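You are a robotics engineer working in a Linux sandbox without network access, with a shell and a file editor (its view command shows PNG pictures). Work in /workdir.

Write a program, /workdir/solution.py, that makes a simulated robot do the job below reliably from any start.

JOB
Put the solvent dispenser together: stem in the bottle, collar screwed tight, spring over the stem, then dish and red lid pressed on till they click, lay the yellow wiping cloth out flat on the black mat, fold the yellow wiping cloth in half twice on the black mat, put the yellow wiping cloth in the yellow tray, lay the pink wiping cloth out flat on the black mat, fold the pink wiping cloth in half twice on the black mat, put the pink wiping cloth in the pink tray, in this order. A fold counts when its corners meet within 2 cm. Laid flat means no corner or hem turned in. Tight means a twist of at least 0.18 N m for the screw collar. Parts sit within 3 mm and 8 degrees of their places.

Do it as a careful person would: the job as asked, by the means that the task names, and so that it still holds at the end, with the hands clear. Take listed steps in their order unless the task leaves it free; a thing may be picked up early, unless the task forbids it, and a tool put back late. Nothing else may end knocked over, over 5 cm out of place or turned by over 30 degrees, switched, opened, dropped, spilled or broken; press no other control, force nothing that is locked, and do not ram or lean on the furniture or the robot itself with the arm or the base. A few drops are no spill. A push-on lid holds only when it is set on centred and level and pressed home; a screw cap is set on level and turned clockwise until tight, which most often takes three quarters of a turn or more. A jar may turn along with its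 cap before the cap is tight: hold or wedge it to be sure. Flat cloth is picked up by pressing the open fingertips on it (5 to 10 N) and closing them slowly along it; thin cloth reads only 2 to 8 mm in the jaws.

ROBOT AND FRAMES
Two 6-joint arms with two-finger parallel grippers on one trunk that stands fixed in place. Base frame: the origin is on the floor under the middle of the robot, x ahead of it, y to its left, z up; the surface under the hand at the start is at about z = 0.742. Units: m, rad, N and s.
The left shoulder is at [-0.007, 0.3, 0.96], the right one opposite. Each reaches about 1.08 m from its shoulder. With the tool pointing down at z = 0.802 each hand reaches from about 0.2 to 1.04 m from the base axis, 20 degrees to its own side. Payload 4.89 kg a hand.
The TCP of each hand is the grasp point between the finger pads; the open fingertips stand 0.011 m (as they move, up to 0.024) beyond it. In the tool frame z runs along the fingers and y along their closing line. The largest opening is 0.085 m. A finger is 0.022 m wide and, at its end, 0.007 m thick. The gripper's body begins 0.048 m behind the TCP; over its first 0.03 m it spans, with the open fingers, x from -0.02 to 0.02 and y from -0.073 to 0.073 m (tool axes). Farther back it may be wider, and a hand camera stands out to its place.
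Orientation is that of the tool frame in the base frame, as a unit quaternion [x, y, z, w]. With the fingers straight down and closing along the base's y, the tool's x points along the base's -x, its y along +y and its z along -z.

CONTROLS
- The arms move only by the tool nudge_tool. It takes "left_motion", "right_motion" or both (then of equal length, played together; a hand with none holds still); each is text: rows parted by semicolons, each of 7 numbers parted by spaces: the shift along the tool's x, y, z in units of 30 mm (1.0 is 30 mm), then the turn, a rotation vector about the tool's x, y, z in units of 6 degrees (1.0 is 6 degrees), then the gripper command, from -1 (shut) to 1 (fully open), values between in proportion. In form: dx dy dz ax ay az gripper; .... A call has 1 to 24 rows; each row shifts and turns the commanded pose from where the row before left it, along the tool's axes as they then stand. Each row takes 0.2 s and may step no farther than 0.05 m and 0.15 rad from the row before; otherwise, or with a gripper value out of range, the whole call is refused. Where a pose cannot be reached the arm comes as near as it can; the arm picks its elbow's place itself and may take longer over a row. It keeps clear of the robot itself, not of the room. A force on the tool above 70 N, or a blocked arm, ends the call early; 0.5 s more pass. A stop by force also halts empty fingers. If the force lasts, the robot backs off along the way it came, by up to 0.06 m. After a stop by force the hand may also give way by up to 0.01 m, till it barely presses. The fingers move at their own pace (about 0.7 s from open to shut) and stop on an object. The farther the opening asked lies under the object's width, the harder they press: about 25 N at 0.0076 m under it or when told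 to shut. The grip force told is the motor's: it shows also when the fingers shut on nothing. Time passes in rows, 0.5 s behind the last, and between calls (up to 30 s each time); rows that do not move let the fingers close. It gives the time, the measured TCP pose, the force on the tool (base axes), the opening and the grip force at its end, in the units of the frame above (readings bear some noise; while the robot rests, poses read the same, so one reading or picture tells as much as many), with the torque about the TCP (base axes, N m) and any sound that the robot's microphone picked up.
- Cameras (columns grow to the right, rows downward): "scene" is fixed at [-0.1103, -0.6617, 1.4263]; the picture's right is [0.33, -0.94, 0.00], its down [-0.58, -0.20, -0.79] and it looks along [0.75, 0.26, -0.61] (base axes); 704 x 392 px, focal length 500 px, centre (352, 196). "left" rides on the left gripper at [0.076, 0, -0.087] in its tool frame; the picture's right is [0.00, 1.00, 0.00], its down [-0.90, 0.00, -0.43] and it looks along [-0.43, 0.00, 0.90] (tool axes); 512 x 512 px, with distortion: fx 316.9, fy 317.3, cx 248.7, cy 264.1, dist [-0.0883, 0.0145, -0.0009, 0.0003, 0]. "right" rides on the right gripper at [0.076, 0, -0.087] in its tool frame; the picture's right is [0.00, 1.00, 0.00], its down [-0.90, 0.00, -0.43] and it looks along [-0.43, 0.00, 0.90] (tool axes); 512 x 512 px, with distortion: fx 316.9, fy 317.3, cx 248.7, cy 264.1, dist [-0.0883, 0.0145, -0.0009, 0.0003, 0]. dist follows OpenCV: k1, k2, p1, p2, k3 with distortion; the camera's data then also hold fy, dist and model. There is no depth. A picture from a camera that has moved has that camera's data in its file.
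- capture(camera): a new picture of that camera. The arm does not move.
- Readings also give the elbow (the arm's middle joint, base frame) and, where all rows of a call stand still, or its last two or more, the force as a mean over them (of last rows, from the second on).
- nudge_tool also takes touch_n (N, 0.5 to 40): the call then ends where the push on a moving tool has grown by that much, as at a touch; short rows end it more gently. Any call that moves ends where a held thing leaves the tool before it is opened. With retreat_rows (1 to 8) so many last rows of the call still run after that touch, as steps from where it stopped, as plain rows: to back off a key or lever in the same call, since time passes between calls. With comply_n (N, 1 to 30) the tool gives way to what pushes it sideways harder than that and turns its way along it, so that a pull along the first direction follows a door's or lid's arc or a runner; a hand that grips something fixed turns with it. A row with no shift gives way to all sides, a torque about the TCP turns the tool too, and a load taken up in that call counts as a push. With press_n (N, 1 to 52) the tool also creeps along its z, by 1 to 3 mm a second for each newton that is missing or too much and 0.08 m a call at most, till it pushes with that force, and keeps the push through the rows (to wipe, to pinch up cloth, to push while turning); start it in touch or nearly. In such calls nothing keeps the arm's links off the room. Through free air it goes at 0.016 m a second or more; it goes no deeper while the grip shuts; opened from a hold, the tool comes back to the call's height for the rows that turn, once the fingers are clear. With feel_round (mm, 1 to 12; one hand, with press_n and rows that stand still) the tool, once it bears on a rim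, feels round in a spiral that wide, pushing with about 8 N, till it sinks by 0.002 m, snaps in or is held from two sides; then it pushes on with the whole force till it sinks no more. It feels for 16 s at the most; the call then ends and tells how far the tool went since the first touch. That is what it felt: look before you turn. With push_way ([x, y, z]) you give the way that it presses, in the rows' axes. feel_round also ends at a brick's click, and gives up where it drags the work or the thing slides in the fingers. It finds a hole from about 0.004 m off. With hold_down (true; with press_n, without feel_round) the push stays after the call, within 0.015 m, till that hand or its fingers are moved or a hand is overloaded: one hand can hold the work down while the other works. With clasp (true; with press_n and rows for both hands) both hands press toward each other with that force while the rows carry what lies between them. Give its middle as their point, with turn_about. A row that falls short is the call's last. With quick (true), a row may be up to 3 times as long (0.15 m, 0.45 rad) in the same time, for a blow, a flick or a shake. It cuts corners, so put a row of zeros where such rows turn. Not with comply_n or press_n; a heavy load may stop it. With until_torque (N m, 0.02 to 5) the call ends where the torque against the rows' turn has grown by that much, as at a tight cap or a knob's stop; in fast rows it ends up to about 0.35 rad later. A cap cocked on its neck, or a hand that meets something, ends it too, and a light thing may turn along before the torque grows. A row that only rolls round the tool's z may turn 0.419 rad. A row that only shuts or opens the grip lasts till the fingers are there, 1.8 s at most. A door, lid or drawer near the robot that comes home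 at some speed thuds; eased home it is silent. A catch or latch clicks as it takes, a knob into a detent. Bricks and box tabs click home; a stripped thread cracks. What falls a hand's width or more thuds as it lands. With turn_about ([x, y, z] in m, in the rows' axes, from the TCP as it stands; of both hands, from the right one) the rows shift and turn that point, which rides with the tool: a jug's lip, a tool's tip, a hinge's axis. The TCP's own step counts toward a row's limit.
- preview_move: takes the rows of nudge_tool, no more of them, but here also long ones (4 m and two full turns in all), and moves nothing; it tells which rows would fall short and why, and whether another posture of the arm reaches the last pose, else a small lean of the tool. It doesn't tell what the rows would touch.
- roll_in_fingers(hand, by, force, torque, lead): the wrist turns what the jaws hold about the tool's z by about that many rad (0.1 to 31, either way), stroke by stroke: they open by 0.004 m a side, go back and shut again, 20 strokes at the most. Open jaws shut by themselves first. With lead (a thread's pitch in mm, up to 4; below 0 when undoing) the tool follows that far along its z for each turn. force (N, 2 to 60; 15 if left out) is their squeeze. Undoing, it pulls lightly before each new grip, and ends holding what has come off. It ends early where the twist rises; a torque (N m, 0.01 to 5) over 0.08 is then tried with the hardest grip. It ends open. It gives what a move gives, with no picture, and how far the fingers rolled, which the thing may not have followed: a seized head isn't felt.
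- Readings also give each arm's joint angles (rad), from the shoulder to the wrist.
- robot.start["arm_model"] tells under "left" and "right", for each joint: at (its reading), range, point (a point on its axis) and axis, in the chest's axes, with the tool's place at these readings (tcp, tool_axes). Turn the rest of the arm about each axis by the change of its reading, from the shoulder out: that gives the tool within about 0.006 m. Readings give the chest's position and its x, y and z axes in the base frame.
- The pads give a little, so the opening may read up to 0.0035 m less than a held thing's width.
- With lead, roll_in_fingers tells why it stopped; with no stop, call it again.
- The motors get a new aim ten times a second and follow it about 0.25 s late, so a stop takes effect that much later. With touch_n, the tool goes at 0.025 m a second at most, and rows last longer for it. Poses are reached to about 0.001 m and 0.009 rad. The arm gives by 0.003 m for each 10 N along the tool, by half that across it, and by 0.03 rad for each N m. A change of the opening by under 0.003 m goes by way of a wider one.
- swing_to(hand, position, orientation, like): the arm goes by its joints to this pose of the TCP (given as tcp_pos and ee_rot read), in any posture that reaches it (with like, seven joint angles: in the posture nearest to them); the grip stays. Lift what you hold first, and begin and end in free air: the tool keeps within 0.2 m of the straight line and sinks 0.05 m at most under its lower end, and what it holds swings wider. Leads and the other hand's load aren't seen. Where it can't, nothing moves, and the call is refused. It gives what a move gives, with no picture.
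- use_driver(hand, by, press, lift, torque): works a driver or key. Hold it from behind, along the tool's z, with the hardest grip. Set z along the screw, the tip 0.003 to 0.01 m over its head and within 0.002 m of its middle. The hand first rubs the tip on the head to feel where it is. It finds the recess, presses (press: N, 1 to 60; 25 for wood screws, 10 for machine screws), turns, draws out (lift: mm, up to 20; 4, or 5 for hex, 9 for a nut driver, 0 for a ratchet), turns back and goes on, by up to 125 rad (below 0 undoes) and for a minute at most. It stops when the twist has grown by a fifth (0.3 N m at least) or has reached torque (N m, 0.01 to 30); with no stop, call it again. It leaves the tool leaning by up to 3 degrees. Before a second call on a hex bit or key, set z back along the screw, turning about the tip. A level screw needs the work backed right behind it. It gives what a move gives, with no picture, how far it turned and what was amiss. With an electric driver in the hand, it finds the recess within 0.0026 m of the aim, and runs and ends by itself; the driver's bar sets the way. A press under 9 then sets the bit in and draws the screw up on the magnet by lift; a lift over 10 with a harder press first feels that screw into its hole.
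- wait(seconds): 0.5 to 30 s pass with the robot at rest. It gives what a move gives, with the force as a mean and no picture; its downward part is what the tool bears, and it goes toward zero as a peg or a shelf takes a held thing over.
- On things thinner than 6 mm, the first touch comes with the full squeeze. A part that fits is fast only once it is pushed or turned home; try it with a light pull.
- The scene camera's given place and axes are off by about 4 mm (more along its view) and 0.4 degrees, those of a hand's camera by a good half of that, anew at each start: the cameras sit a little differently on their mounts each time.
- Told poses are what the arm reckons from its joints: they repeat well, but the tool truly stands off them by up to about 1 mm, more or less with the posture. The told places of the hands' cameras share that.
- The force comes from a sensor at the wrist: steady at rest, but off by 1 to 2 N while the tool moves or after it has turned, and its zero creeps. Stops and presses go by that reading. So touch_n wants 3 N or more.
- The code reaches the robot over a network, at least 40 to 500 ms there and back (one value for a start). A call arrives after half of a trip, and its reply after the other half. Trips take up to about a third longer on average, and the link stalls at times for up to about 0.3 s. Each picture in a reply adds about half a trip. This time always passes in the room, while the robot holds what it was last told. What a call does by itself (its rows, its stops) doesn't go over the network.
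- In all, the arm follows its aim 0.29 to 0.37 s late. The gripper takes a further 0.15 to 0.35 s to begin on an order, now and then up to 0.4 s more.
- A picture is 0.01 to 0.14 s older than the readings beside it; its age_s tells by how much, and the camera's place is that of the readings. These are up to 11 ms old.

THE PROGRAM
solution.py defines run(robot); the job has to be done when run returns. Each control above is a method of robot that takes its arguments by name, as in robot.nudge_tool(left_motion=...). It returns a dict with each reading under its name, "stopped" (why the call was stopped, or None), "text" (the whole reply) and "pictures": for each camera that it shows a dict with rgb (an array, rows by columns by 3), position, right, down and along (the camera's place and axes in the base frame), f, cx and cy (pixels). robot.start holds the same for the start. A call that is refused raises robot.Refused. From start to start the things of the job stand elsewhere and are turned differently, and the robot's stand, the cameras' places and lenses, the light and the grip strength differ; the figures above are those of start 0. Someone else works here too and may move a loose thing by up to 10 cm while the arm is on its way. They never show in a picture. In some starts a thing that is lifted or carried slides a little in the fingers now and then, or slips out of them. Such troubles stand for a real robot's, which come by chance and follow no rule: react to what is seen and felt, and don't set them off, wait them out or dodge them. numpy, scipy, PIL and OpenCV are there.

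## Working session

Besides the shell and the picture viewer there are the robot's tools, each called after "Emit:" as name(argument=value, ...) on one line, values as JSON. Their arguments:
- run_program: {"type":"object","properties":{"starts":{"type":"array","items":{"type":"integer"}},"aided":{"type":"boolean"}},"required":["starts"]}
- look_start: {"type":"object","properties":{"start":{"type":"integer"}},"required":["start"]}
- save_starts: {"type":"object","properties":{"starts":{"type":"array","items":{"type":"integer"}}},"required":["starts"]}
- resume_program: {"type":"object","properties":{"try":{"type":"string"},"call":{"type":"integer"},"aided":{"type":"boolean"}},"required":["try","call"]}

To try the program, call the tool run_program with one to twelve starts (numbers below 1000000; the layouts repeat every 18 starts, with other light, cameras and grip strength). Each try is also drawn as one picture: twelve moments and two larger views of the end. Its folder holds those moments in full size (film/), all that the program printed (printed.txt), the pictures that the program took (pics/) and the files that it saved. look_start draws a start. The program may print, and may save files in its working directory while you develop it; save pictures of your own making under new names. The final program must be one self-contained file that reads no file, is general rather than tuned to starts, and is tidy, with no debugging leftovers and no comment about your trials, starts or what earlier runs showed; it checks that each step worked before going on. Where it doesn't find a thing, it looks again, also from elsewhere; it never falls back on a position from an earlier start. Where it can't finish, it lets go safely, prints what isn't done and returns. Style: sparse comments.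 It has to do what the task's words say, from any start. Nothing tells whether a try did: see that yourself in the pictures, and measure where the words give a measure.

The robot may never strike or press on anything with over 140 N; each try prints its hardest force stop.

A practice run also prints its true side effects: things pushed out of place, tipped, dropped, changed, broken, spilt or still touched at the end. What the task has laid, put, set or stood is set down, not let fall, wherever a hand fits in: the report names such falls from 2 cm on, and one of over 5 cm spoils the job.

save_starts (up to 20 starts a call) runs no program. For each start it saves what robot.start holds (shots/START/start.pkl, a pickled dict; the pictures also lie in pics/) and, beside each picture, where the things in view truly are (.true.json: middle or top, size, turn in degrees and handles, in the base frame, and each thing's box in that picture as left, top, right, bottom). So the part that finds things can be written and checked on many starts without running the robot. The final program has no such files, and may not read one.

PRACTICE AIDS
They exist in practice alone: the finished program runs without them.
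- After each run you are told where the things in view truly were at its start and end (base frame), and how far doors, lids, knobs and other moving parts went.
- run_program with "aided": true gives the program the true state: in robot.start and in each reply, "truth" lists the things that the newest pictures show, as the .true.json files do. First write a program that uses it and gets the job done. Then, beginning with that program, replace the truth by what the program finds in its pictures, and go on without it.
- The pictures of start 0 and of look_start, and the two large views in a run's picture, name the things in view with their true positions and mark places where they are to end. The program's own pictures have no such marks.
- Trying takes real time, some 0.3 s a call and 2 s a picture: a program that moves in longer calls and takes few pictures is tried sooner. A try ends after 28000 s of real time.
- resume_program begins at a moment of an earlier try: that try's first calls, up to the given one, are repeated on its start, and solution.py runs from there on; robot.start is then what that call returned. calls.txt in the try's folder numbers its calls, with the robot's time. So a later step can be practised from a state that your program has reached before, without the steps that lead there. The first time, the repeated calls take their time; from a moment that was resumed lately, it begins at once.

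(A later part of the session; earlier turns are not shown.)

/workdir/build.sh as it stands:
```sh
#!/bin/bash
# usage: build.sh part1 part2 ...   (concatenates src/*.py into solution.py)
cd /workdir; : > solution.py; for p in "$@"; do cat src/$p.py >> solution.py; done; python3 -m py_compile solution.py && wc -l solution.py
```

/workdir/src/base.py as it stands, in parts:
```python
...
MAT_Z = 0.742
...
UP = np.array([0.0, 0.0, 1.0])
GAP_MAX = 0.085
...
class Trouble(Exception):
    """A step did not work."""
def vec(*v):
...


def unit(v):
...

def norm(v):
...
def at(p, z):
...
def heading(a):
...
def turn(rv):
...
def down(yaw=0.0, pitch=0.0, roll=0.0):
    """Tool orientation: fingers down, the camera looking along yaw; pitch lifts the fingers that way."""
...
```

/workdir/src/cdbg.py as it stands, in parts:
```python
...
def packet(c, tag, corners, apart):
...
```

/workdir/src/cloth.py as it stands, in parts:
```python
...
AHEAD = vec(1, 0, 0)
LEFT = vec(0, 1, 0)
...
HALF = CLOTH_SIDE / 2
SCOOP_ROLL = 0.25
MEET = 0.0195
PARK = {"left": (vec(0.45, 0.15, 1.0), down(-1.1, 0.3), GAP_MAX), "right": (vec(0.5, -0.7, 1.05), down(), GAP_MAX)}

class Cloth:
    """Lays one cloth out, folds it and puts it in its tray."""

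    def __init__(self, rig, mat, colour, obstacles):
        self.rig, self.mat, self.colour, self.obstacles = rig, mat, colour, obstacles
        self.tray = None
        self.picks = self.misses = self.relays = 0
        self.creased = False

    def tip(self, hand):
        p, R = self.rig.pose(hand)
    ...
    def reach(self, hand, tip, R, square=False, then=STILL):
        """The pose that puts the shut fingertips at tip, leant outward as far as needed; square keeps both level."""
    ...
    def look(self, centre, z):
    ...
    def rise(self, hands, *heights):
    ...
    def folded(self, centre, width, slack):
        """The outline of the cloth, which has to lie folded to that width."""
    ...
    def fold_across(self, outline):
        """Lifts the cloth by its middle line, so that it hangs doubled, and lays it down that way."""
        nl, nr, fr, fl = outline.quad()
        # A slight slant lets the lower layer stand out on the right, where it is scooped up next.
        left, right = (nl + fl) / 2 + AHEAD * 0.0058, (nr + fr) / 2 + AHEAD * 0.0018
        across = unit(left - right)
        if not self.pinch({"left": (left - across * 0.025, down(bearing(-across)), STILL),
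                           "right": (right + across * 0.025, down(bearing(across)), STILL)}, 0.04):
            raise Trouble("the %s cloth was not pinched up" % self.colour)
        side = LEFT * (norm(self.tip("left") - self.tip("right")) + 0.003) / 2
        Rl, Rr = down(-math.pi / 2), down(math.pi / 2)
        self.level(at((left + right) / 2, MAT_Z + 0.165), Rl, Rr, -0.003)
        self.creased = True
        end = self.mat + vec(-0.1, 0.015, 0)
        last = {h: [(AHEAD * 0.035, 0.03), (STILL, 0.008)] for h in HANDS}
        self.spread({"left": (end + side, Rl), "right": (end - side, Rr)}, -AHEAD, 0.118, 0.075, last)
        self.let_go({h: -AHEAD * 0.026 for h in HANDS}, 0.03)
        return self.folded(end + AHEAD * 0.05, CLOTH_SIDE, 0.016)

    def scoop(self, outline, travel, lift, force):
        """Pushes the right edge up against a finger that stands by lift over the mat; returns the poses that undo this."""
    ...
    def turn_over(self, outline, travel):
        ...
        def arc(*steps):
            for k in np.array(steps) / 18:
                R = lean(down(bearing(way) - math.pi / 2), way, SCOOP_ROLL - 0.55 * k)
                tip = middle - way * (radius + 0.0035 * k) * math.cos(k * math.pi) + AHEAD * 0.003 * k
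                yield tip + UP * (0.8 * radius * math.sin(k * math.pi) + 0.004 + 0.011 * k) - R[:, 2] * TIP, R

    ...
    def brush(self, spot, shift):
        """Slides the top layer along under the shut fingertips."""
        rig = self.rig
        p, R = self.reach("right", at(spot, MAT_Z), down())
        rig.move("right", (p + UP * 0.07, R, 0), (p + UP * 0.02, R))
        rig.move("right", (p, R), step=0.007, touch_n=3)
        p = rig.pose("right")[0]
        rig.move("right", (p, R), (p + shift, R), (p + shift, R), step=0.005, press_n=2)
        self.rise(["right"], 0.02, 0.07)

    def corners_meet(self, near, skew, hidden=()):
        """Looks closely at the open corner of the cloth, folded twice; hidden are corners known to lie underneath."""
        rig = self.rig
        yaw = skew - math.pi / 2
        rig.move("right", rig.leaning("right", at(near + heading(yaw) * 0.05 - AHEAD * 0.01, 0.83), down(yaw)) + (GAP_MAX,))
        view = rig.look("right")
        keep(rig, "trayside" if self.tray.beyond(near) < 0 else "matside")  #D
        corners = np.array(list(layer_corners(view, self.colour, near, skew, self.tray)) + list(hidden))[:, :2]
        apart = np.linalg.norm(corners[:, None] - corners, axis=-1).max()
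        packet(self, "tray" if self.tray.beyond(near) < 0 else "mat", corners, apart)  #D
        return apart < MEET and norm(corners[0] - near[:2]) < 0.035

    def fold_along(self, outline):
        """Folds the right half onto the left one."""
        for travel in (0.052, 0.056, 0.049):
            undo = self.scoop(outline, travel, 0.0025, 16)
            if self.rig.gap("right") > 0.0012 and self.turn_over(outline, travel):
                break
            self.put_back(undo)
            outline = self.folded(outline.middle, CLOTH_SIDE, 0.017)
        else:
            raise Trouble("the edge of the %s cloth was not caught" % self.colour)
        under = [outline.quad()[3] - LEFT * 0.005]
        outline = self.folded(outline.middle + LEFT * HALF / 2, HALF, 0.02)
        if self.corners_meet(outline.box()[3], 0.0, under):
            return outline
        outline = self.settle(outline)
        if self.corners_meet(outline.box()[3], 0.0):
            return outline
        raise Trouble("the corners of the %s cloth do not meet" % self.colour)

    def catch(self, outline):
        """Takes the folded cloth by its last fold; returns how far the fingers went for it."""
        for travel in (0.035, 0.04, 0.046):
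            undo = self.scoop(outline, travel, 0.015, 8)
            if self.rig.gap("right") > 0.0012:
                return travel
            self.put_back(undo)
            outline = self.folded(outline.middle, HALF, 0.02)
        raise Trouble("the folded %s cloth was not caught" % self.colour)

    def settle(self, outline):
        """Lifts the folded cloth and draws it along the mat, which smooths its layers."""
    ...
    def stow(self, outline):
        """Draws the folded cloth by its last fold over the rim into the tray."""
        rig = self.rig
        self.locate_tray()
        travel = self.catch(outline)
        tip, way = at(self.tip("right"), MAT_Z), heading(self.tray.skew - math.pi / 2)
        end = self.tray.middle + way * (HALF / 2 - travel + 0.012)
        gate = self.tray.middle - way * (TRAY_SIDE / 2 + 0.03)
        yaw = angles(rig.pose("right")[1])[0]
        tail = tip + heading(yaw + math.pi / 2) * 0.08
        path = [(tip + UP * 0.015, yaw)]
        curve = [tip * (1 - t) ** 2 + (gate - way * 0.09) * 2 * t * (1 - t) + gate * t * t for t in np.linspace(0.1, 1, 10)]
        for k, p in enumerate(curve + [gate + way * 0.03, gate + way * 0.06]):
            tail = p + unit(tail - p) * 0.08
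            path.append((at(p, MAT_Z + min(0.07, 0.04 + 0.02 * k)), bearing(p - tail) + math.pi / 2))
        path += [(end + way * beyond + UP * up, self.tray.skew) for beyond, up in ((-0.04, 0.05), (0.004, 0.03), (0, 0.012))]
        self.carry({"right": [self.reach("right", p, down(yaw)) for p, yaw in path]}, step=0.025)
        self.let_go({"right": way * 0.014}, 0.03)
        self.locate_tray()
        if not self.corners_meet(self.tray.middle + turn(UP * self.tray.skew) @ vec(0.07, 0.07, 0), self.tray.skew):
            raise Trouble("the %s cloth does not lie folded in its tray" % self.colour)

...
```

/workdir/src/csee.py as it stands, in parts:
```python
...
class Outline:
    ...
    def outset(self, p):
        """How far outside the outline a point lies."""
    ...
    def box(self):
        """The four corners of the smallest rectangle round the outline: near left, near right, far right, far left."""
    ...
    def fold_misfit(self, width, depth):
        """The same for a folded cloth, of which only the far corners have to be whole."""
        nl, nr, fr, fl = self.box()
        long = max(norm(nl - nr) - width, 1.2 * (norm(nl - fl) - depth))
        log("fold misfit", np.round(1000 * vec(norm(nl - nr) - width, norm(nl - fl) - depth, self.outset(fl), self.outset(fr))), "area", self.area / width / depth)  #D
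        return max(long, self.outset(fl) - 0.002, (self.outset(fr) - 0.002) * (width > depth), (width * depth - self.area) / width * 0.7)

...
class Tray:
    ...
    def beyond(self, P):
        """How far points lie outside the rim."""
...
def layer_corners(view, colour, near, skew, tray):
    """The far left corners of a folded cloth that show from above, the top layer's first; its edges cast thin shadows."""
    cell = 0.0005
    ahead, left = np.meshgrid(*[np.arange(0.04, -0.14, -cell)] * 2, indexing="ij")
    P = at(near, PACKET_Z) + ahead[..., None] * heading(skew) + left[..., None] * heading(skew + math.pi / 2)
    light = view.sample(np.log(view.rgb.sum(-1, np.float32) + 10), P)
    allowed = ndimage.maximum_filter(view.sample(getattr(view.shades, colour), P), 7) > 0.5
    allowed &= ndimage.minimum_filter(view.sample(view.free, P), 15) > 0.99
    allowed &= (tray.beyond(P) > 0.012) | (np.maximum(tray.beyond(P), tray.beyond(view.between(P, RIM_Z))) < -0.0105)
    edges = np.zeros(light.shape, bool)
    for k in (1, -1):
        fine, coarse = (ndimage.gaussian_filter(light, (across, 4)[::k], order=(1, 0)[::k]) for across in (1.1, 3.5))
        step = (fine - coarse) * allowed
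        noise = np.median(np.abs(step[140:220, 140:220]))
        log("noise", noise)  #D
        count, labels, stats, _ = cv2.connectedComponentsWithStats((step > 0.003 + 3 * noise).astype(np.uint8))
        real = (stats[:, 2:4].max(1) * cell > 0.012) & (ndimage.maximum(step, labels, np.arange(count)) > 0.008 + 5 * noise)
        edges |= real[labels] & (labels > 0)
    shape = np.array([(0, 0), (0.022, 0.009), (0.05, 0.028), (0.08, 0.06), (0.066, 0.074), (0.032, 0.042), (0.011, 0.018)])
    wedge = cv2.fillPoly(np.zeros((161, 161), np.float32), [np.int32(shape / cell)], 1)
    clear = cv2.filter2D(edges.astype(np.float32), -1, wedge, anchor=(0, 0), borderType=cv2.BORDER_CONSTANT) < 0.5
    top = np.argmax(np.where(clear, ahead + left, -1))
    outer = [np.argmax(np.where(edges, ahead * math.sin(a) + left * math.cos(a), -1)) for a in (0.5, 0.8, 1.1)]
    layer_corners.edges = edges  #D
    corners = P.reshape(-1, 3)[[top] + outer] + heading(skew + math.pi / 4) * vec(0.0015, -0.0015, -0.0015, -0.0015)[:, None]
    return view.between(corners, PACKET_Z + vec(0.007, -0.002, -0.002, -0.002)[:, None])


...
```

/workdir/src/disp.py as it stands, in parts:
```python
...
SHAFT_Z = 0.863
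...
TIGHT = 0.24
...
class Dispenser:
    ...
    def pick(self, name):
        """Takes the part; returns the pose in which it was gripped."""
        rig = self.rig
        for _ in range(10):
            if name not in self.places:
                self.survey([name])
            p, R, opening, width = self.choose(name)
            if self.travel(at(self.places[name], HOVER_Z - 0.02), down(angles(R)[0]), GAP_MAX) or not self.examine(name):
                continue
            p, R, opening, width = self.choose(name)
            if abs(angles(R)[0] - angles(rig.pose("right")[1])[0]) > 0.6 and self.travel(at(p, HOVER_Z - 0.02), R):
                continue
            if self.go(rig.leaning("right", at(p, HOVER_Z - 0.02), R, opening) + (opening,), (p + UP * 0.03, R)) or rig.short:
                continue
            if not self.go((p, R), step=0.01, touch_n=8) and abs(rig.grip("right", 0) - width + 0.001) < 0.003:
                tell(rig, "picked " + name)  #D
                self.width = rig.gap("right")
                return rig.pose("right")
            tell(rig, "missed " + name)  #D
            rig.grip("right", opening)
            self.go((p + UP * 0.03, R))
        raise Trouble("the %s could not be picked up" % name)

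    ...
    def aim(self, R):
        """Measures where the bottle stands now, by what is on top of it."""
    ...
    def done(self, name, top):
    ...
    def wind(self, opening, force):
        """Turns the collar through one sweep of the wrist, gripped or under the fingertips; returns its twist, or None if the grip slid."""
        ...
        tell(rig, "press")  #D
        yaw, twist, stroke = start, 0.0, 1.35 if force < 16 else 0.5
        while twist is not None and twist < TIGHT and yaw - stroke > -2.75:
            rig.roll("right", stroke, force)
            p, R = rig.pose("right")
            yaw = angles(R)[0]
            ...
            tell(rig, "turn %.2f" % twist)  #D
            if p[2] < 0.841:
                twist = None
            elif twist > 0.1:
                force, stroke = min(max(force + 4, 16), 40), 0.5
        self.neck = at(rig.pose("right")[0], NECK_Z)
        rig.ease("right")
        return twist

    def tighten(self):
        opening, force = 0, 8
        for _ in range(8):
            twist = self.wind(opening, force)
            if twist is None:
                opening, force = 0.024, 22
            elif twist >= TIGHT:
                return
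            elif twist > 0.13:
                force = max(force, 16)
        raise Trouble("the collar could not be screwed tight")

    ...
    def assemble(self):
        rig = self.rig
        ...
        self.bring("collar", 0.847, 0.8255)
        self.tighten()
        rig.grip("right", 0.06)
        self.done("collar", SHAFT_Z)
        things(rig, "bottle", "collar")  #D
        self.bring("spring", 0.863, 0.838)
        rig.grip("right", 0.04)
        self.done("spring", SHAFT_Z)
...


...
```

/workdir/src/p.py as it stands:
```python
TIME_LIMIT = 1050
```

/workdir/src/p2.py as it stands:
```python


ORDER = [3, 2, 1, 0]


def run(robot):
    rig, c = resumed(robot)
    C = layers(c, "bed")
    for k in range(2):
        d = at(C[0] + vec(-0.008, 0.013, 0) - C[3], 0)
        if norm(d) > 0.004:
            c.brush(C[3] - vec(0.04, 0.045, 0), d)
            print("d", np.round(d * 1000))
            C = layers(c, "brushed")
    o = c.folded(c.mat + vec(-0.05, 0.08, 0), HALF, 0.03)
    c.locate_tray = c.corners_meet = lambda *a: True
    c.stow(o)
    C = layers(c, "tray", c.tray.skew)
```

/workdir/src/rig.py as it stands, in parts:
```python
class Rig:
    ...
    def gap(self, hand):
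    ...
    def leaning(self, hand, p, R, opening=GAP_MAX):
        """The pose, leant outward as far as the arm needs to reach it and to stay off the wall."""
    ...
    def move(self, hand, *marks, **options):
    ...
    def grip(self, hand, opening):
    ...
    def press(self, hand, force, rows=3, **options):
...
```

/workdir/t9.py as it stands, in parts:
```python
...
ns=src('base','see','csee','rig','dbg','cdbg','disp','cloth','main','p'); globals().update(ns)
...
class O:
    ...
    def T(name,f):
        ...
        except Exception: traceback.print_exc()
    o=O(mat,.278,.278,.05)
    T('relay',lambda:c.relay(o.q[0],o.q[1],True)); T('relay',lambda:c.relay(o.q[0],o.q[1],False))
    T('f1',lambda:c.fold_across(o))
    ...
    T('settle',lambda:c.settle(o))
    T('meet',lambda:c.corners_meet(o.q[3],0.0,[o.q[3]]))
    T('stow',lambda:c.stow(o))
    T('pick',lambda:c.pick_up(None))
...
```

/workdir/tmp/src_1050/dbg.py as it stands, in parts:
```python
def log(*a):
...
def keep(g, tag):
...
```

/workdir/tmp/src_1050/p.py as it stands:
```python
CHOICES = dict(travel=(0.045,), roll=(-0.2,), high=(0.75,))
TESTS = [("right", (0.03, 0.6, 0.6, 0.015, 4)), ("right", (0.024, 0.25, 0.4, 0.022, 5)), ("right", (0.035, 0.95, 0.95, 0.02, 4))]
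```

```bash
cd /workdir && cp src/cloth.py src/cloth_038.txt && python3 - <<'E'
import re
def sub(path,a,b):
    s=open(path).read(); assert s.count(a)==1,(path,a,s.count(a)); open(path,'w').write(s.replace(a,b))
c='src/cloth.py'
sub(c,'''        # A slight slant lets the lower layer stand out on the right, where it is scooped up next.
        left, right = (nl + fl) / 2 + AHEAD * 0.0058, (nr + fr) / 2 + AHEAD * 0.0018
''','''        left, right = (far + unit(near - far) * (HALF - 0.001) for near, far in ((nl, fl), (nr, fr)))
''')
sub(c,"CLOTH_SIDE, 0.016)\n\n    def scoop","CLOTH_SIDE, 0.0138)\n\n    def scoop")
sub(c,"(radius + 0.0035 * k)","(radius + 0.006 * k)")
sub(c,"MEET = 0.0195","MEET = 0.0185")
s=open(c).read()
a=s.index("    def corners_meet("); b=s.index("    def fold_along(")
s=s[:a]+'''    def open_corner(self, near, skew, hidden=()):
        """Looks closely at the corners of the cloth, folded twice, the top one first; hidden ones are known to lie underneath."""
        rig = self.rig
        yaw = skew - math.pi / 2
        rig.move("right", rig.leaning("right", at(near + heading(yaw) * 0.05 - AHEAD * 0.01, 0.83), down(yaw)) + (GAP_MAX,))
        view = rig.look("right")
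        keep(rig, "trayside" if self.tray.beyond(near) < 0 else "matside")  #D
        corners = np.array([at(p, MAT_Z) for p in (*layer_corners(view, self.colour, near, skew, self.tray), *hidden)])
        packet(self, "tray" if self.tray.beyond(near) < 0 else "mat", corners[:, :2], apart(corners))  #D
        if norm((corners[0] - near)[:2]) > 0.045:
            raise Trouble("the corners of the %s cloth do not meet" % self.colour)
        return corners

    def pat(self, near, skew):
        """Presses the open edge of the top layer flat with both fingertips."""
        rig = self.rig
        ahead, left = heading(skew), heading(skew + math.pi / 2)
        spot = self.open_corner(near, skew)[0] - ahead * 0.035 - left * 0.004
        p, R = self.reach("right", spot + UP * 0.006, down(skew - math.pi / 2), True)
        rig.move("right", (p - left * 0.008 + UP * 0.06, R, 0.045), (p - left * 0.008 + UP * 0.022, R))
        rig.move("right", (p, R), step=0.008)
        rig.press("right", 8)
        self.rise(["right"], 0.02, 0.06)

'''+s[b:]
a=s.index("        if self.corners_meet(outline.box()[3], 0.0, under):"); b=s.index("    def catch(")
s=s[:a]+'''        self.pat(outline.box()[3], 0.0)
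        for repairs in (2, 1, 0):
            corners = self.open_corner(outline.box()[3], 0.0, under)
            if apart(corners) < MEET:
                return outline
            short = corners[1:].mean(0) - corners[0]
            if not repairs or norm(short) > 0.031:
                break
            if short @ (AHEAD + LEFT) > 0.012:
                self.brush(corners[0] - AHEAD * 0.04 - LEFT * 0.045, short * 1.2)
                outline = self.folded(outline.middle, HALF, 0.02)
            else:
                outline, under = self.settle(outline), []
        raise Trouble("the corners of the %s cloth do not meet" % self.colour)

'''+s[b:]
open(c,'w').write(s)
sub(c,'''        if not self.corners_meet(self.tray.middle + turn(UP * self.tray.skew) @ vec(0.07, 0.07, 0), self.tray.skew):
''','''        corner = self.tray.middle + turn(UP * self.tray.skew) @ vec(0.07, 0.07, 0)
        self.pat(corner, self.tray.skew)
        if apart(self.open_corner(corner, self.tray.skew)) > MEET:
''')
sub(c,'''        rig.move("right", (p, R), (p + shift, R), (p + shift, R), step=0.005, press_n=2)
''','''        rig.move("right", (p, R), (p + shift, R), (p + shift, R), step=0.005, press_n=2)
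        log("brush", shift)  #D
''')
sub(c,'''

class Cloth:''','''

def apart(points):
    return np.linalg.norm(points[:, None] - points, axis=-1).max()


class Cloth:''')
e='src/csee.py'
sub(e,"vec(0.007, -0.002, -0.002, -0.002)","vec(0.005, -0.002, -0.002, -0.002)")
sub(e,"1.2 * (norm(nl - fl) - depth))","(1.65 if width > depth else 1.2) * (norm(nl - fl) - depth))")
sub(e,"self.outset(fl) - 0.002, (self.outset(fr) - 0.002) * (width > depth)","self.outset(fl) - 0.002 * (width == depth), (self.outset(fr) - 0.003) * (width > depth)")
d='src/disp.py'
sub(d,'''            if p[2] < 0.841:
                twist = None
''','''            if p[2] < 0.841:
                twist = None
            elif opening and (rig.now["stopped"] or rig.gap("right") > opening + 0.004 or norm((p - axis)[:2]) > 0.005):
                break
''')
sub(d,'''        for _ in range(8):
            twist = self.wind(opening, force)
            if twist is None:
                opening, force = 0.024, 22
            elif twist >= TIGHT:
                return
            elif twist > 0.13:
''','''        for _ in range(10):
            twist = self.wind(opening, force)
            if twist is not None and twist >= TIGHT:
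                return
            if opening:
                self.aim(down())
            if twist is None:
                opening, force = 0.024, 22
            elif twist > 0.13:
''')
sub(d,'''        self.tighten()
        rig.grip("right", 0.06)
        self.done("collar", SHAFT_Z)
''','''        self.done("collar", SHAFT_Z)
        self.tighten()
        rig.grip("right", 0.06)
''')
E
grep -n "def top_edges" -A22 src/see.py; grep -n "pat(" -B3 -A8 src/p2.py; grep -h "pat z" runs/04*/printed.txt | head
```

```text
149:def top_edges(view, fitted):
150-    """The circles by which the bottle is measured when these parts are on it."""
151-    s = view.shades
152-    if "lid" in fitted:
153-        return [(s.warm, 0.0235, 0.879, 0.016, 0.5)]
154-    if "dish" in fitted:
155-        return [(1 - s.table, 0.021, 0.8755, 0, 0.8), (s.metal, 0.021, 0.8755, 0, 1.4)]
156-    if "collar" in fitted:
157-        return [(-s.light, 0.0195, 0.838, 0.018, 0.35)]
158-    if "stem" in fitted:
159-        return [(1 - s.table, 0.028, 0.813, 0.07, 0.8)]
160-    return [(-s.light, 0.011, NECK_Z, 0, 0.3)]
161-
162-
163-def find_post(view, near, half):
164-    plan = Plan(view, near, half, POST_Z, 0.001)
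165-    s = view.shades
166-    deep = plan.of(np.clip(s.deep, 0, 2))
167-    hole = np.clip(plan.ring(deep, 0, 0.009) - plan.ring(deep, 0.012, 0.0145), 0, 0.6) / 0.6
168-    free = np.clip(2 * plan.ring(plan.of(s.table), 0.017, 0.021), 0, 1)
169-    return plan.best(plan.ring(plan.of(s.grey) * plan.seen, 0.0115, 0.0145) * hole * free)
170-
171-
pat z 0.0062 [-1.1, -5.1, 8.4]
pat z 0.0063 [-0.4, -5.3, 8.1]
pat z 0.0067 [-1.1, -4.5, 8.8]
```

```bash
cd /workdir && python3 - <<'E'
def sub(path,a,b):
    s=open(path).read(); assert s.count(a)==1,(path,a,s.count(a)); open(path,'w').write(s.replace(a,b))
c='src/cloth.py'
sub(c,"spot + UP * 0.006, down(skew","spot + UP * 0.004, down(skew")
sub(c,'''        rig.move("right", (p, R), step=0.008)
        rig.press("right", 8)''','''        rig.move("right", (p, R), step=0.008, touch_n=8)
        rig.press("right", 8)''')
sub(c,"near)[:2]) > 0.045","near)[:2]) > 0.036")
sub('t9.py',"    T('meet',lambda:c.corners_meet(o.q[3],0.0,[o.q[3]]))\n","    T('meet',lambda:c.open_corner(o.q[3],0.0,[o.q[3]]))\n")
sub('t9.py',"    o=O(mat,.278,.278,.05)\n","    ns['layer_corners']=lambda v,col,near,skew,tray: near+np.array([(-.01,-.02,0),(0,0,0),(0,0,0),(0,0,0)]); ns['packet']=lambda *a:None\n    o=O(mat,.278,.278,.05)\n")
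E
python3 t9.py 2>&1 | cut -c1-200 | head -70
```

```text
closed 0.032 [0.006, 0.006] 10.0
pinched [0.006, 0.006]
stretch 0.1978333604844092 0.24783336028033298 False [0.006, 0.006]
relay -> True
closed 0.032 [0.006, 0.006] 28.9
pinched [0.006, 0.006]
stretch 0.21796268144229536 0.2679626802700272 False [0.006, 0.006]
relay -> True
closed 0.04 [0.006, 0.006] 48.2
pinched [0.006, 0.006]
f1 -> <__main__.O object at 0x7f47dfeebd90>
scooped 0.052 0.006 -0.003895052109325392 67.0
behind False
brush [0.0105246  0.02287393 0.        ]
brush [0.0105246  0.02287393 0.        ]
f2 TROUBLE the corners of the yellow cloth do not meet
settle
scooped 0.035 0.006 -0.003995052109325381 118.4
settle -> <__main__.O object at 0x7f47ded9cb50>
meet -> [[ 0.65593959 -0.3521133   0.742     ]
 [ 0.66593959 -0.3321133   0.742     ]
 [ 0.66593959 -0.3321133   0.742     ]
 [ 0.66593959 -0.3321133   0.742     ]
 [ 0.66593959 -0.3321133   0.742     ]]
scooped 0.035 0.006 -0.003995052109325381 137.7
stow TROUBLE the yellow cloth does not lie folded in its tray
closed 0.025 [0.006] 164.8
pinched [0.006]
pick -> True
down -> None
[0.45 0.15 1.  ] [ 0.5  -0.7   1.05]
closed 0.032 [0.006, 0.006] 10.0
pinched [0.006, 0.006]
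stretch 0.19799997388960888 0.24799997388956538 False [0.006, 0.006]
relay -> True
closed 0.032 [0.006, 0.006] 28.9
pinched [0.006, 0.006]
stretch 0.21800001934171898 0.2680000193416944 False [0.006, 0.006]
relay -> True
closed 0.04 [0.006, 0.006] 48.2
pinched [0.006, 0.006]
f1 -> <__main__.O object at 0x7f47e0b6b6b0>
scooped 0.052 0.006 -0.003895052109325392 67.0
behind True
scooped 0.056 0.006 -0.003995052109325381 81.3
behind True
scooped 0.049 0.006 -0.003995052109325381 95.6
behind True
f2 TROUBLE the edge of the yellow cloth was not caught
settle
scooped 0.035 0.006 -0.003995052109325381 110.3
settle -> <__main__.O object at 0x7f47e0b8aba0>
meet -> [[ 0.55593959 -0.2021133   0.742     ]
 [ 0.56593959 -0.1821133   0.742     ]
 [ 0.56593959 -0.1821133   0.742     ]
 [ 0.56593959 -0.1821133   0.742     ]
 [ 0.56593959 -0.1821133   0.742     ]]
scooped 0.035 0.006 -0.003995052109325381 129.6
stow TROUBLE the yellow cloth does not lie folded in its tray
closed 0.025 [0.006] 156.7
pinched [0.006]
pick -> True
down -> None
[0.45 0.15 1.  ] [ 0.5  -0.7   1.05]
closed 0.032 [0.006, 0.006] 10.0
pinched [0.006, 0.006]
stretch 0.19801306244291356 0.24801306208239848 False [0.006, 0.006]
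relay -> True
closed 0.032 [0.006, 0.006] 28.9
pinched [0.006, 0.006]
```

```bash
cd /workdir && echo "TIME_LIMIT = 1200" > src/p.py && ./build.sh base see csee rig dbg cdbg disp cloth main p && cp solution.py sol_049.py
```

```text
1963 solution.py
```

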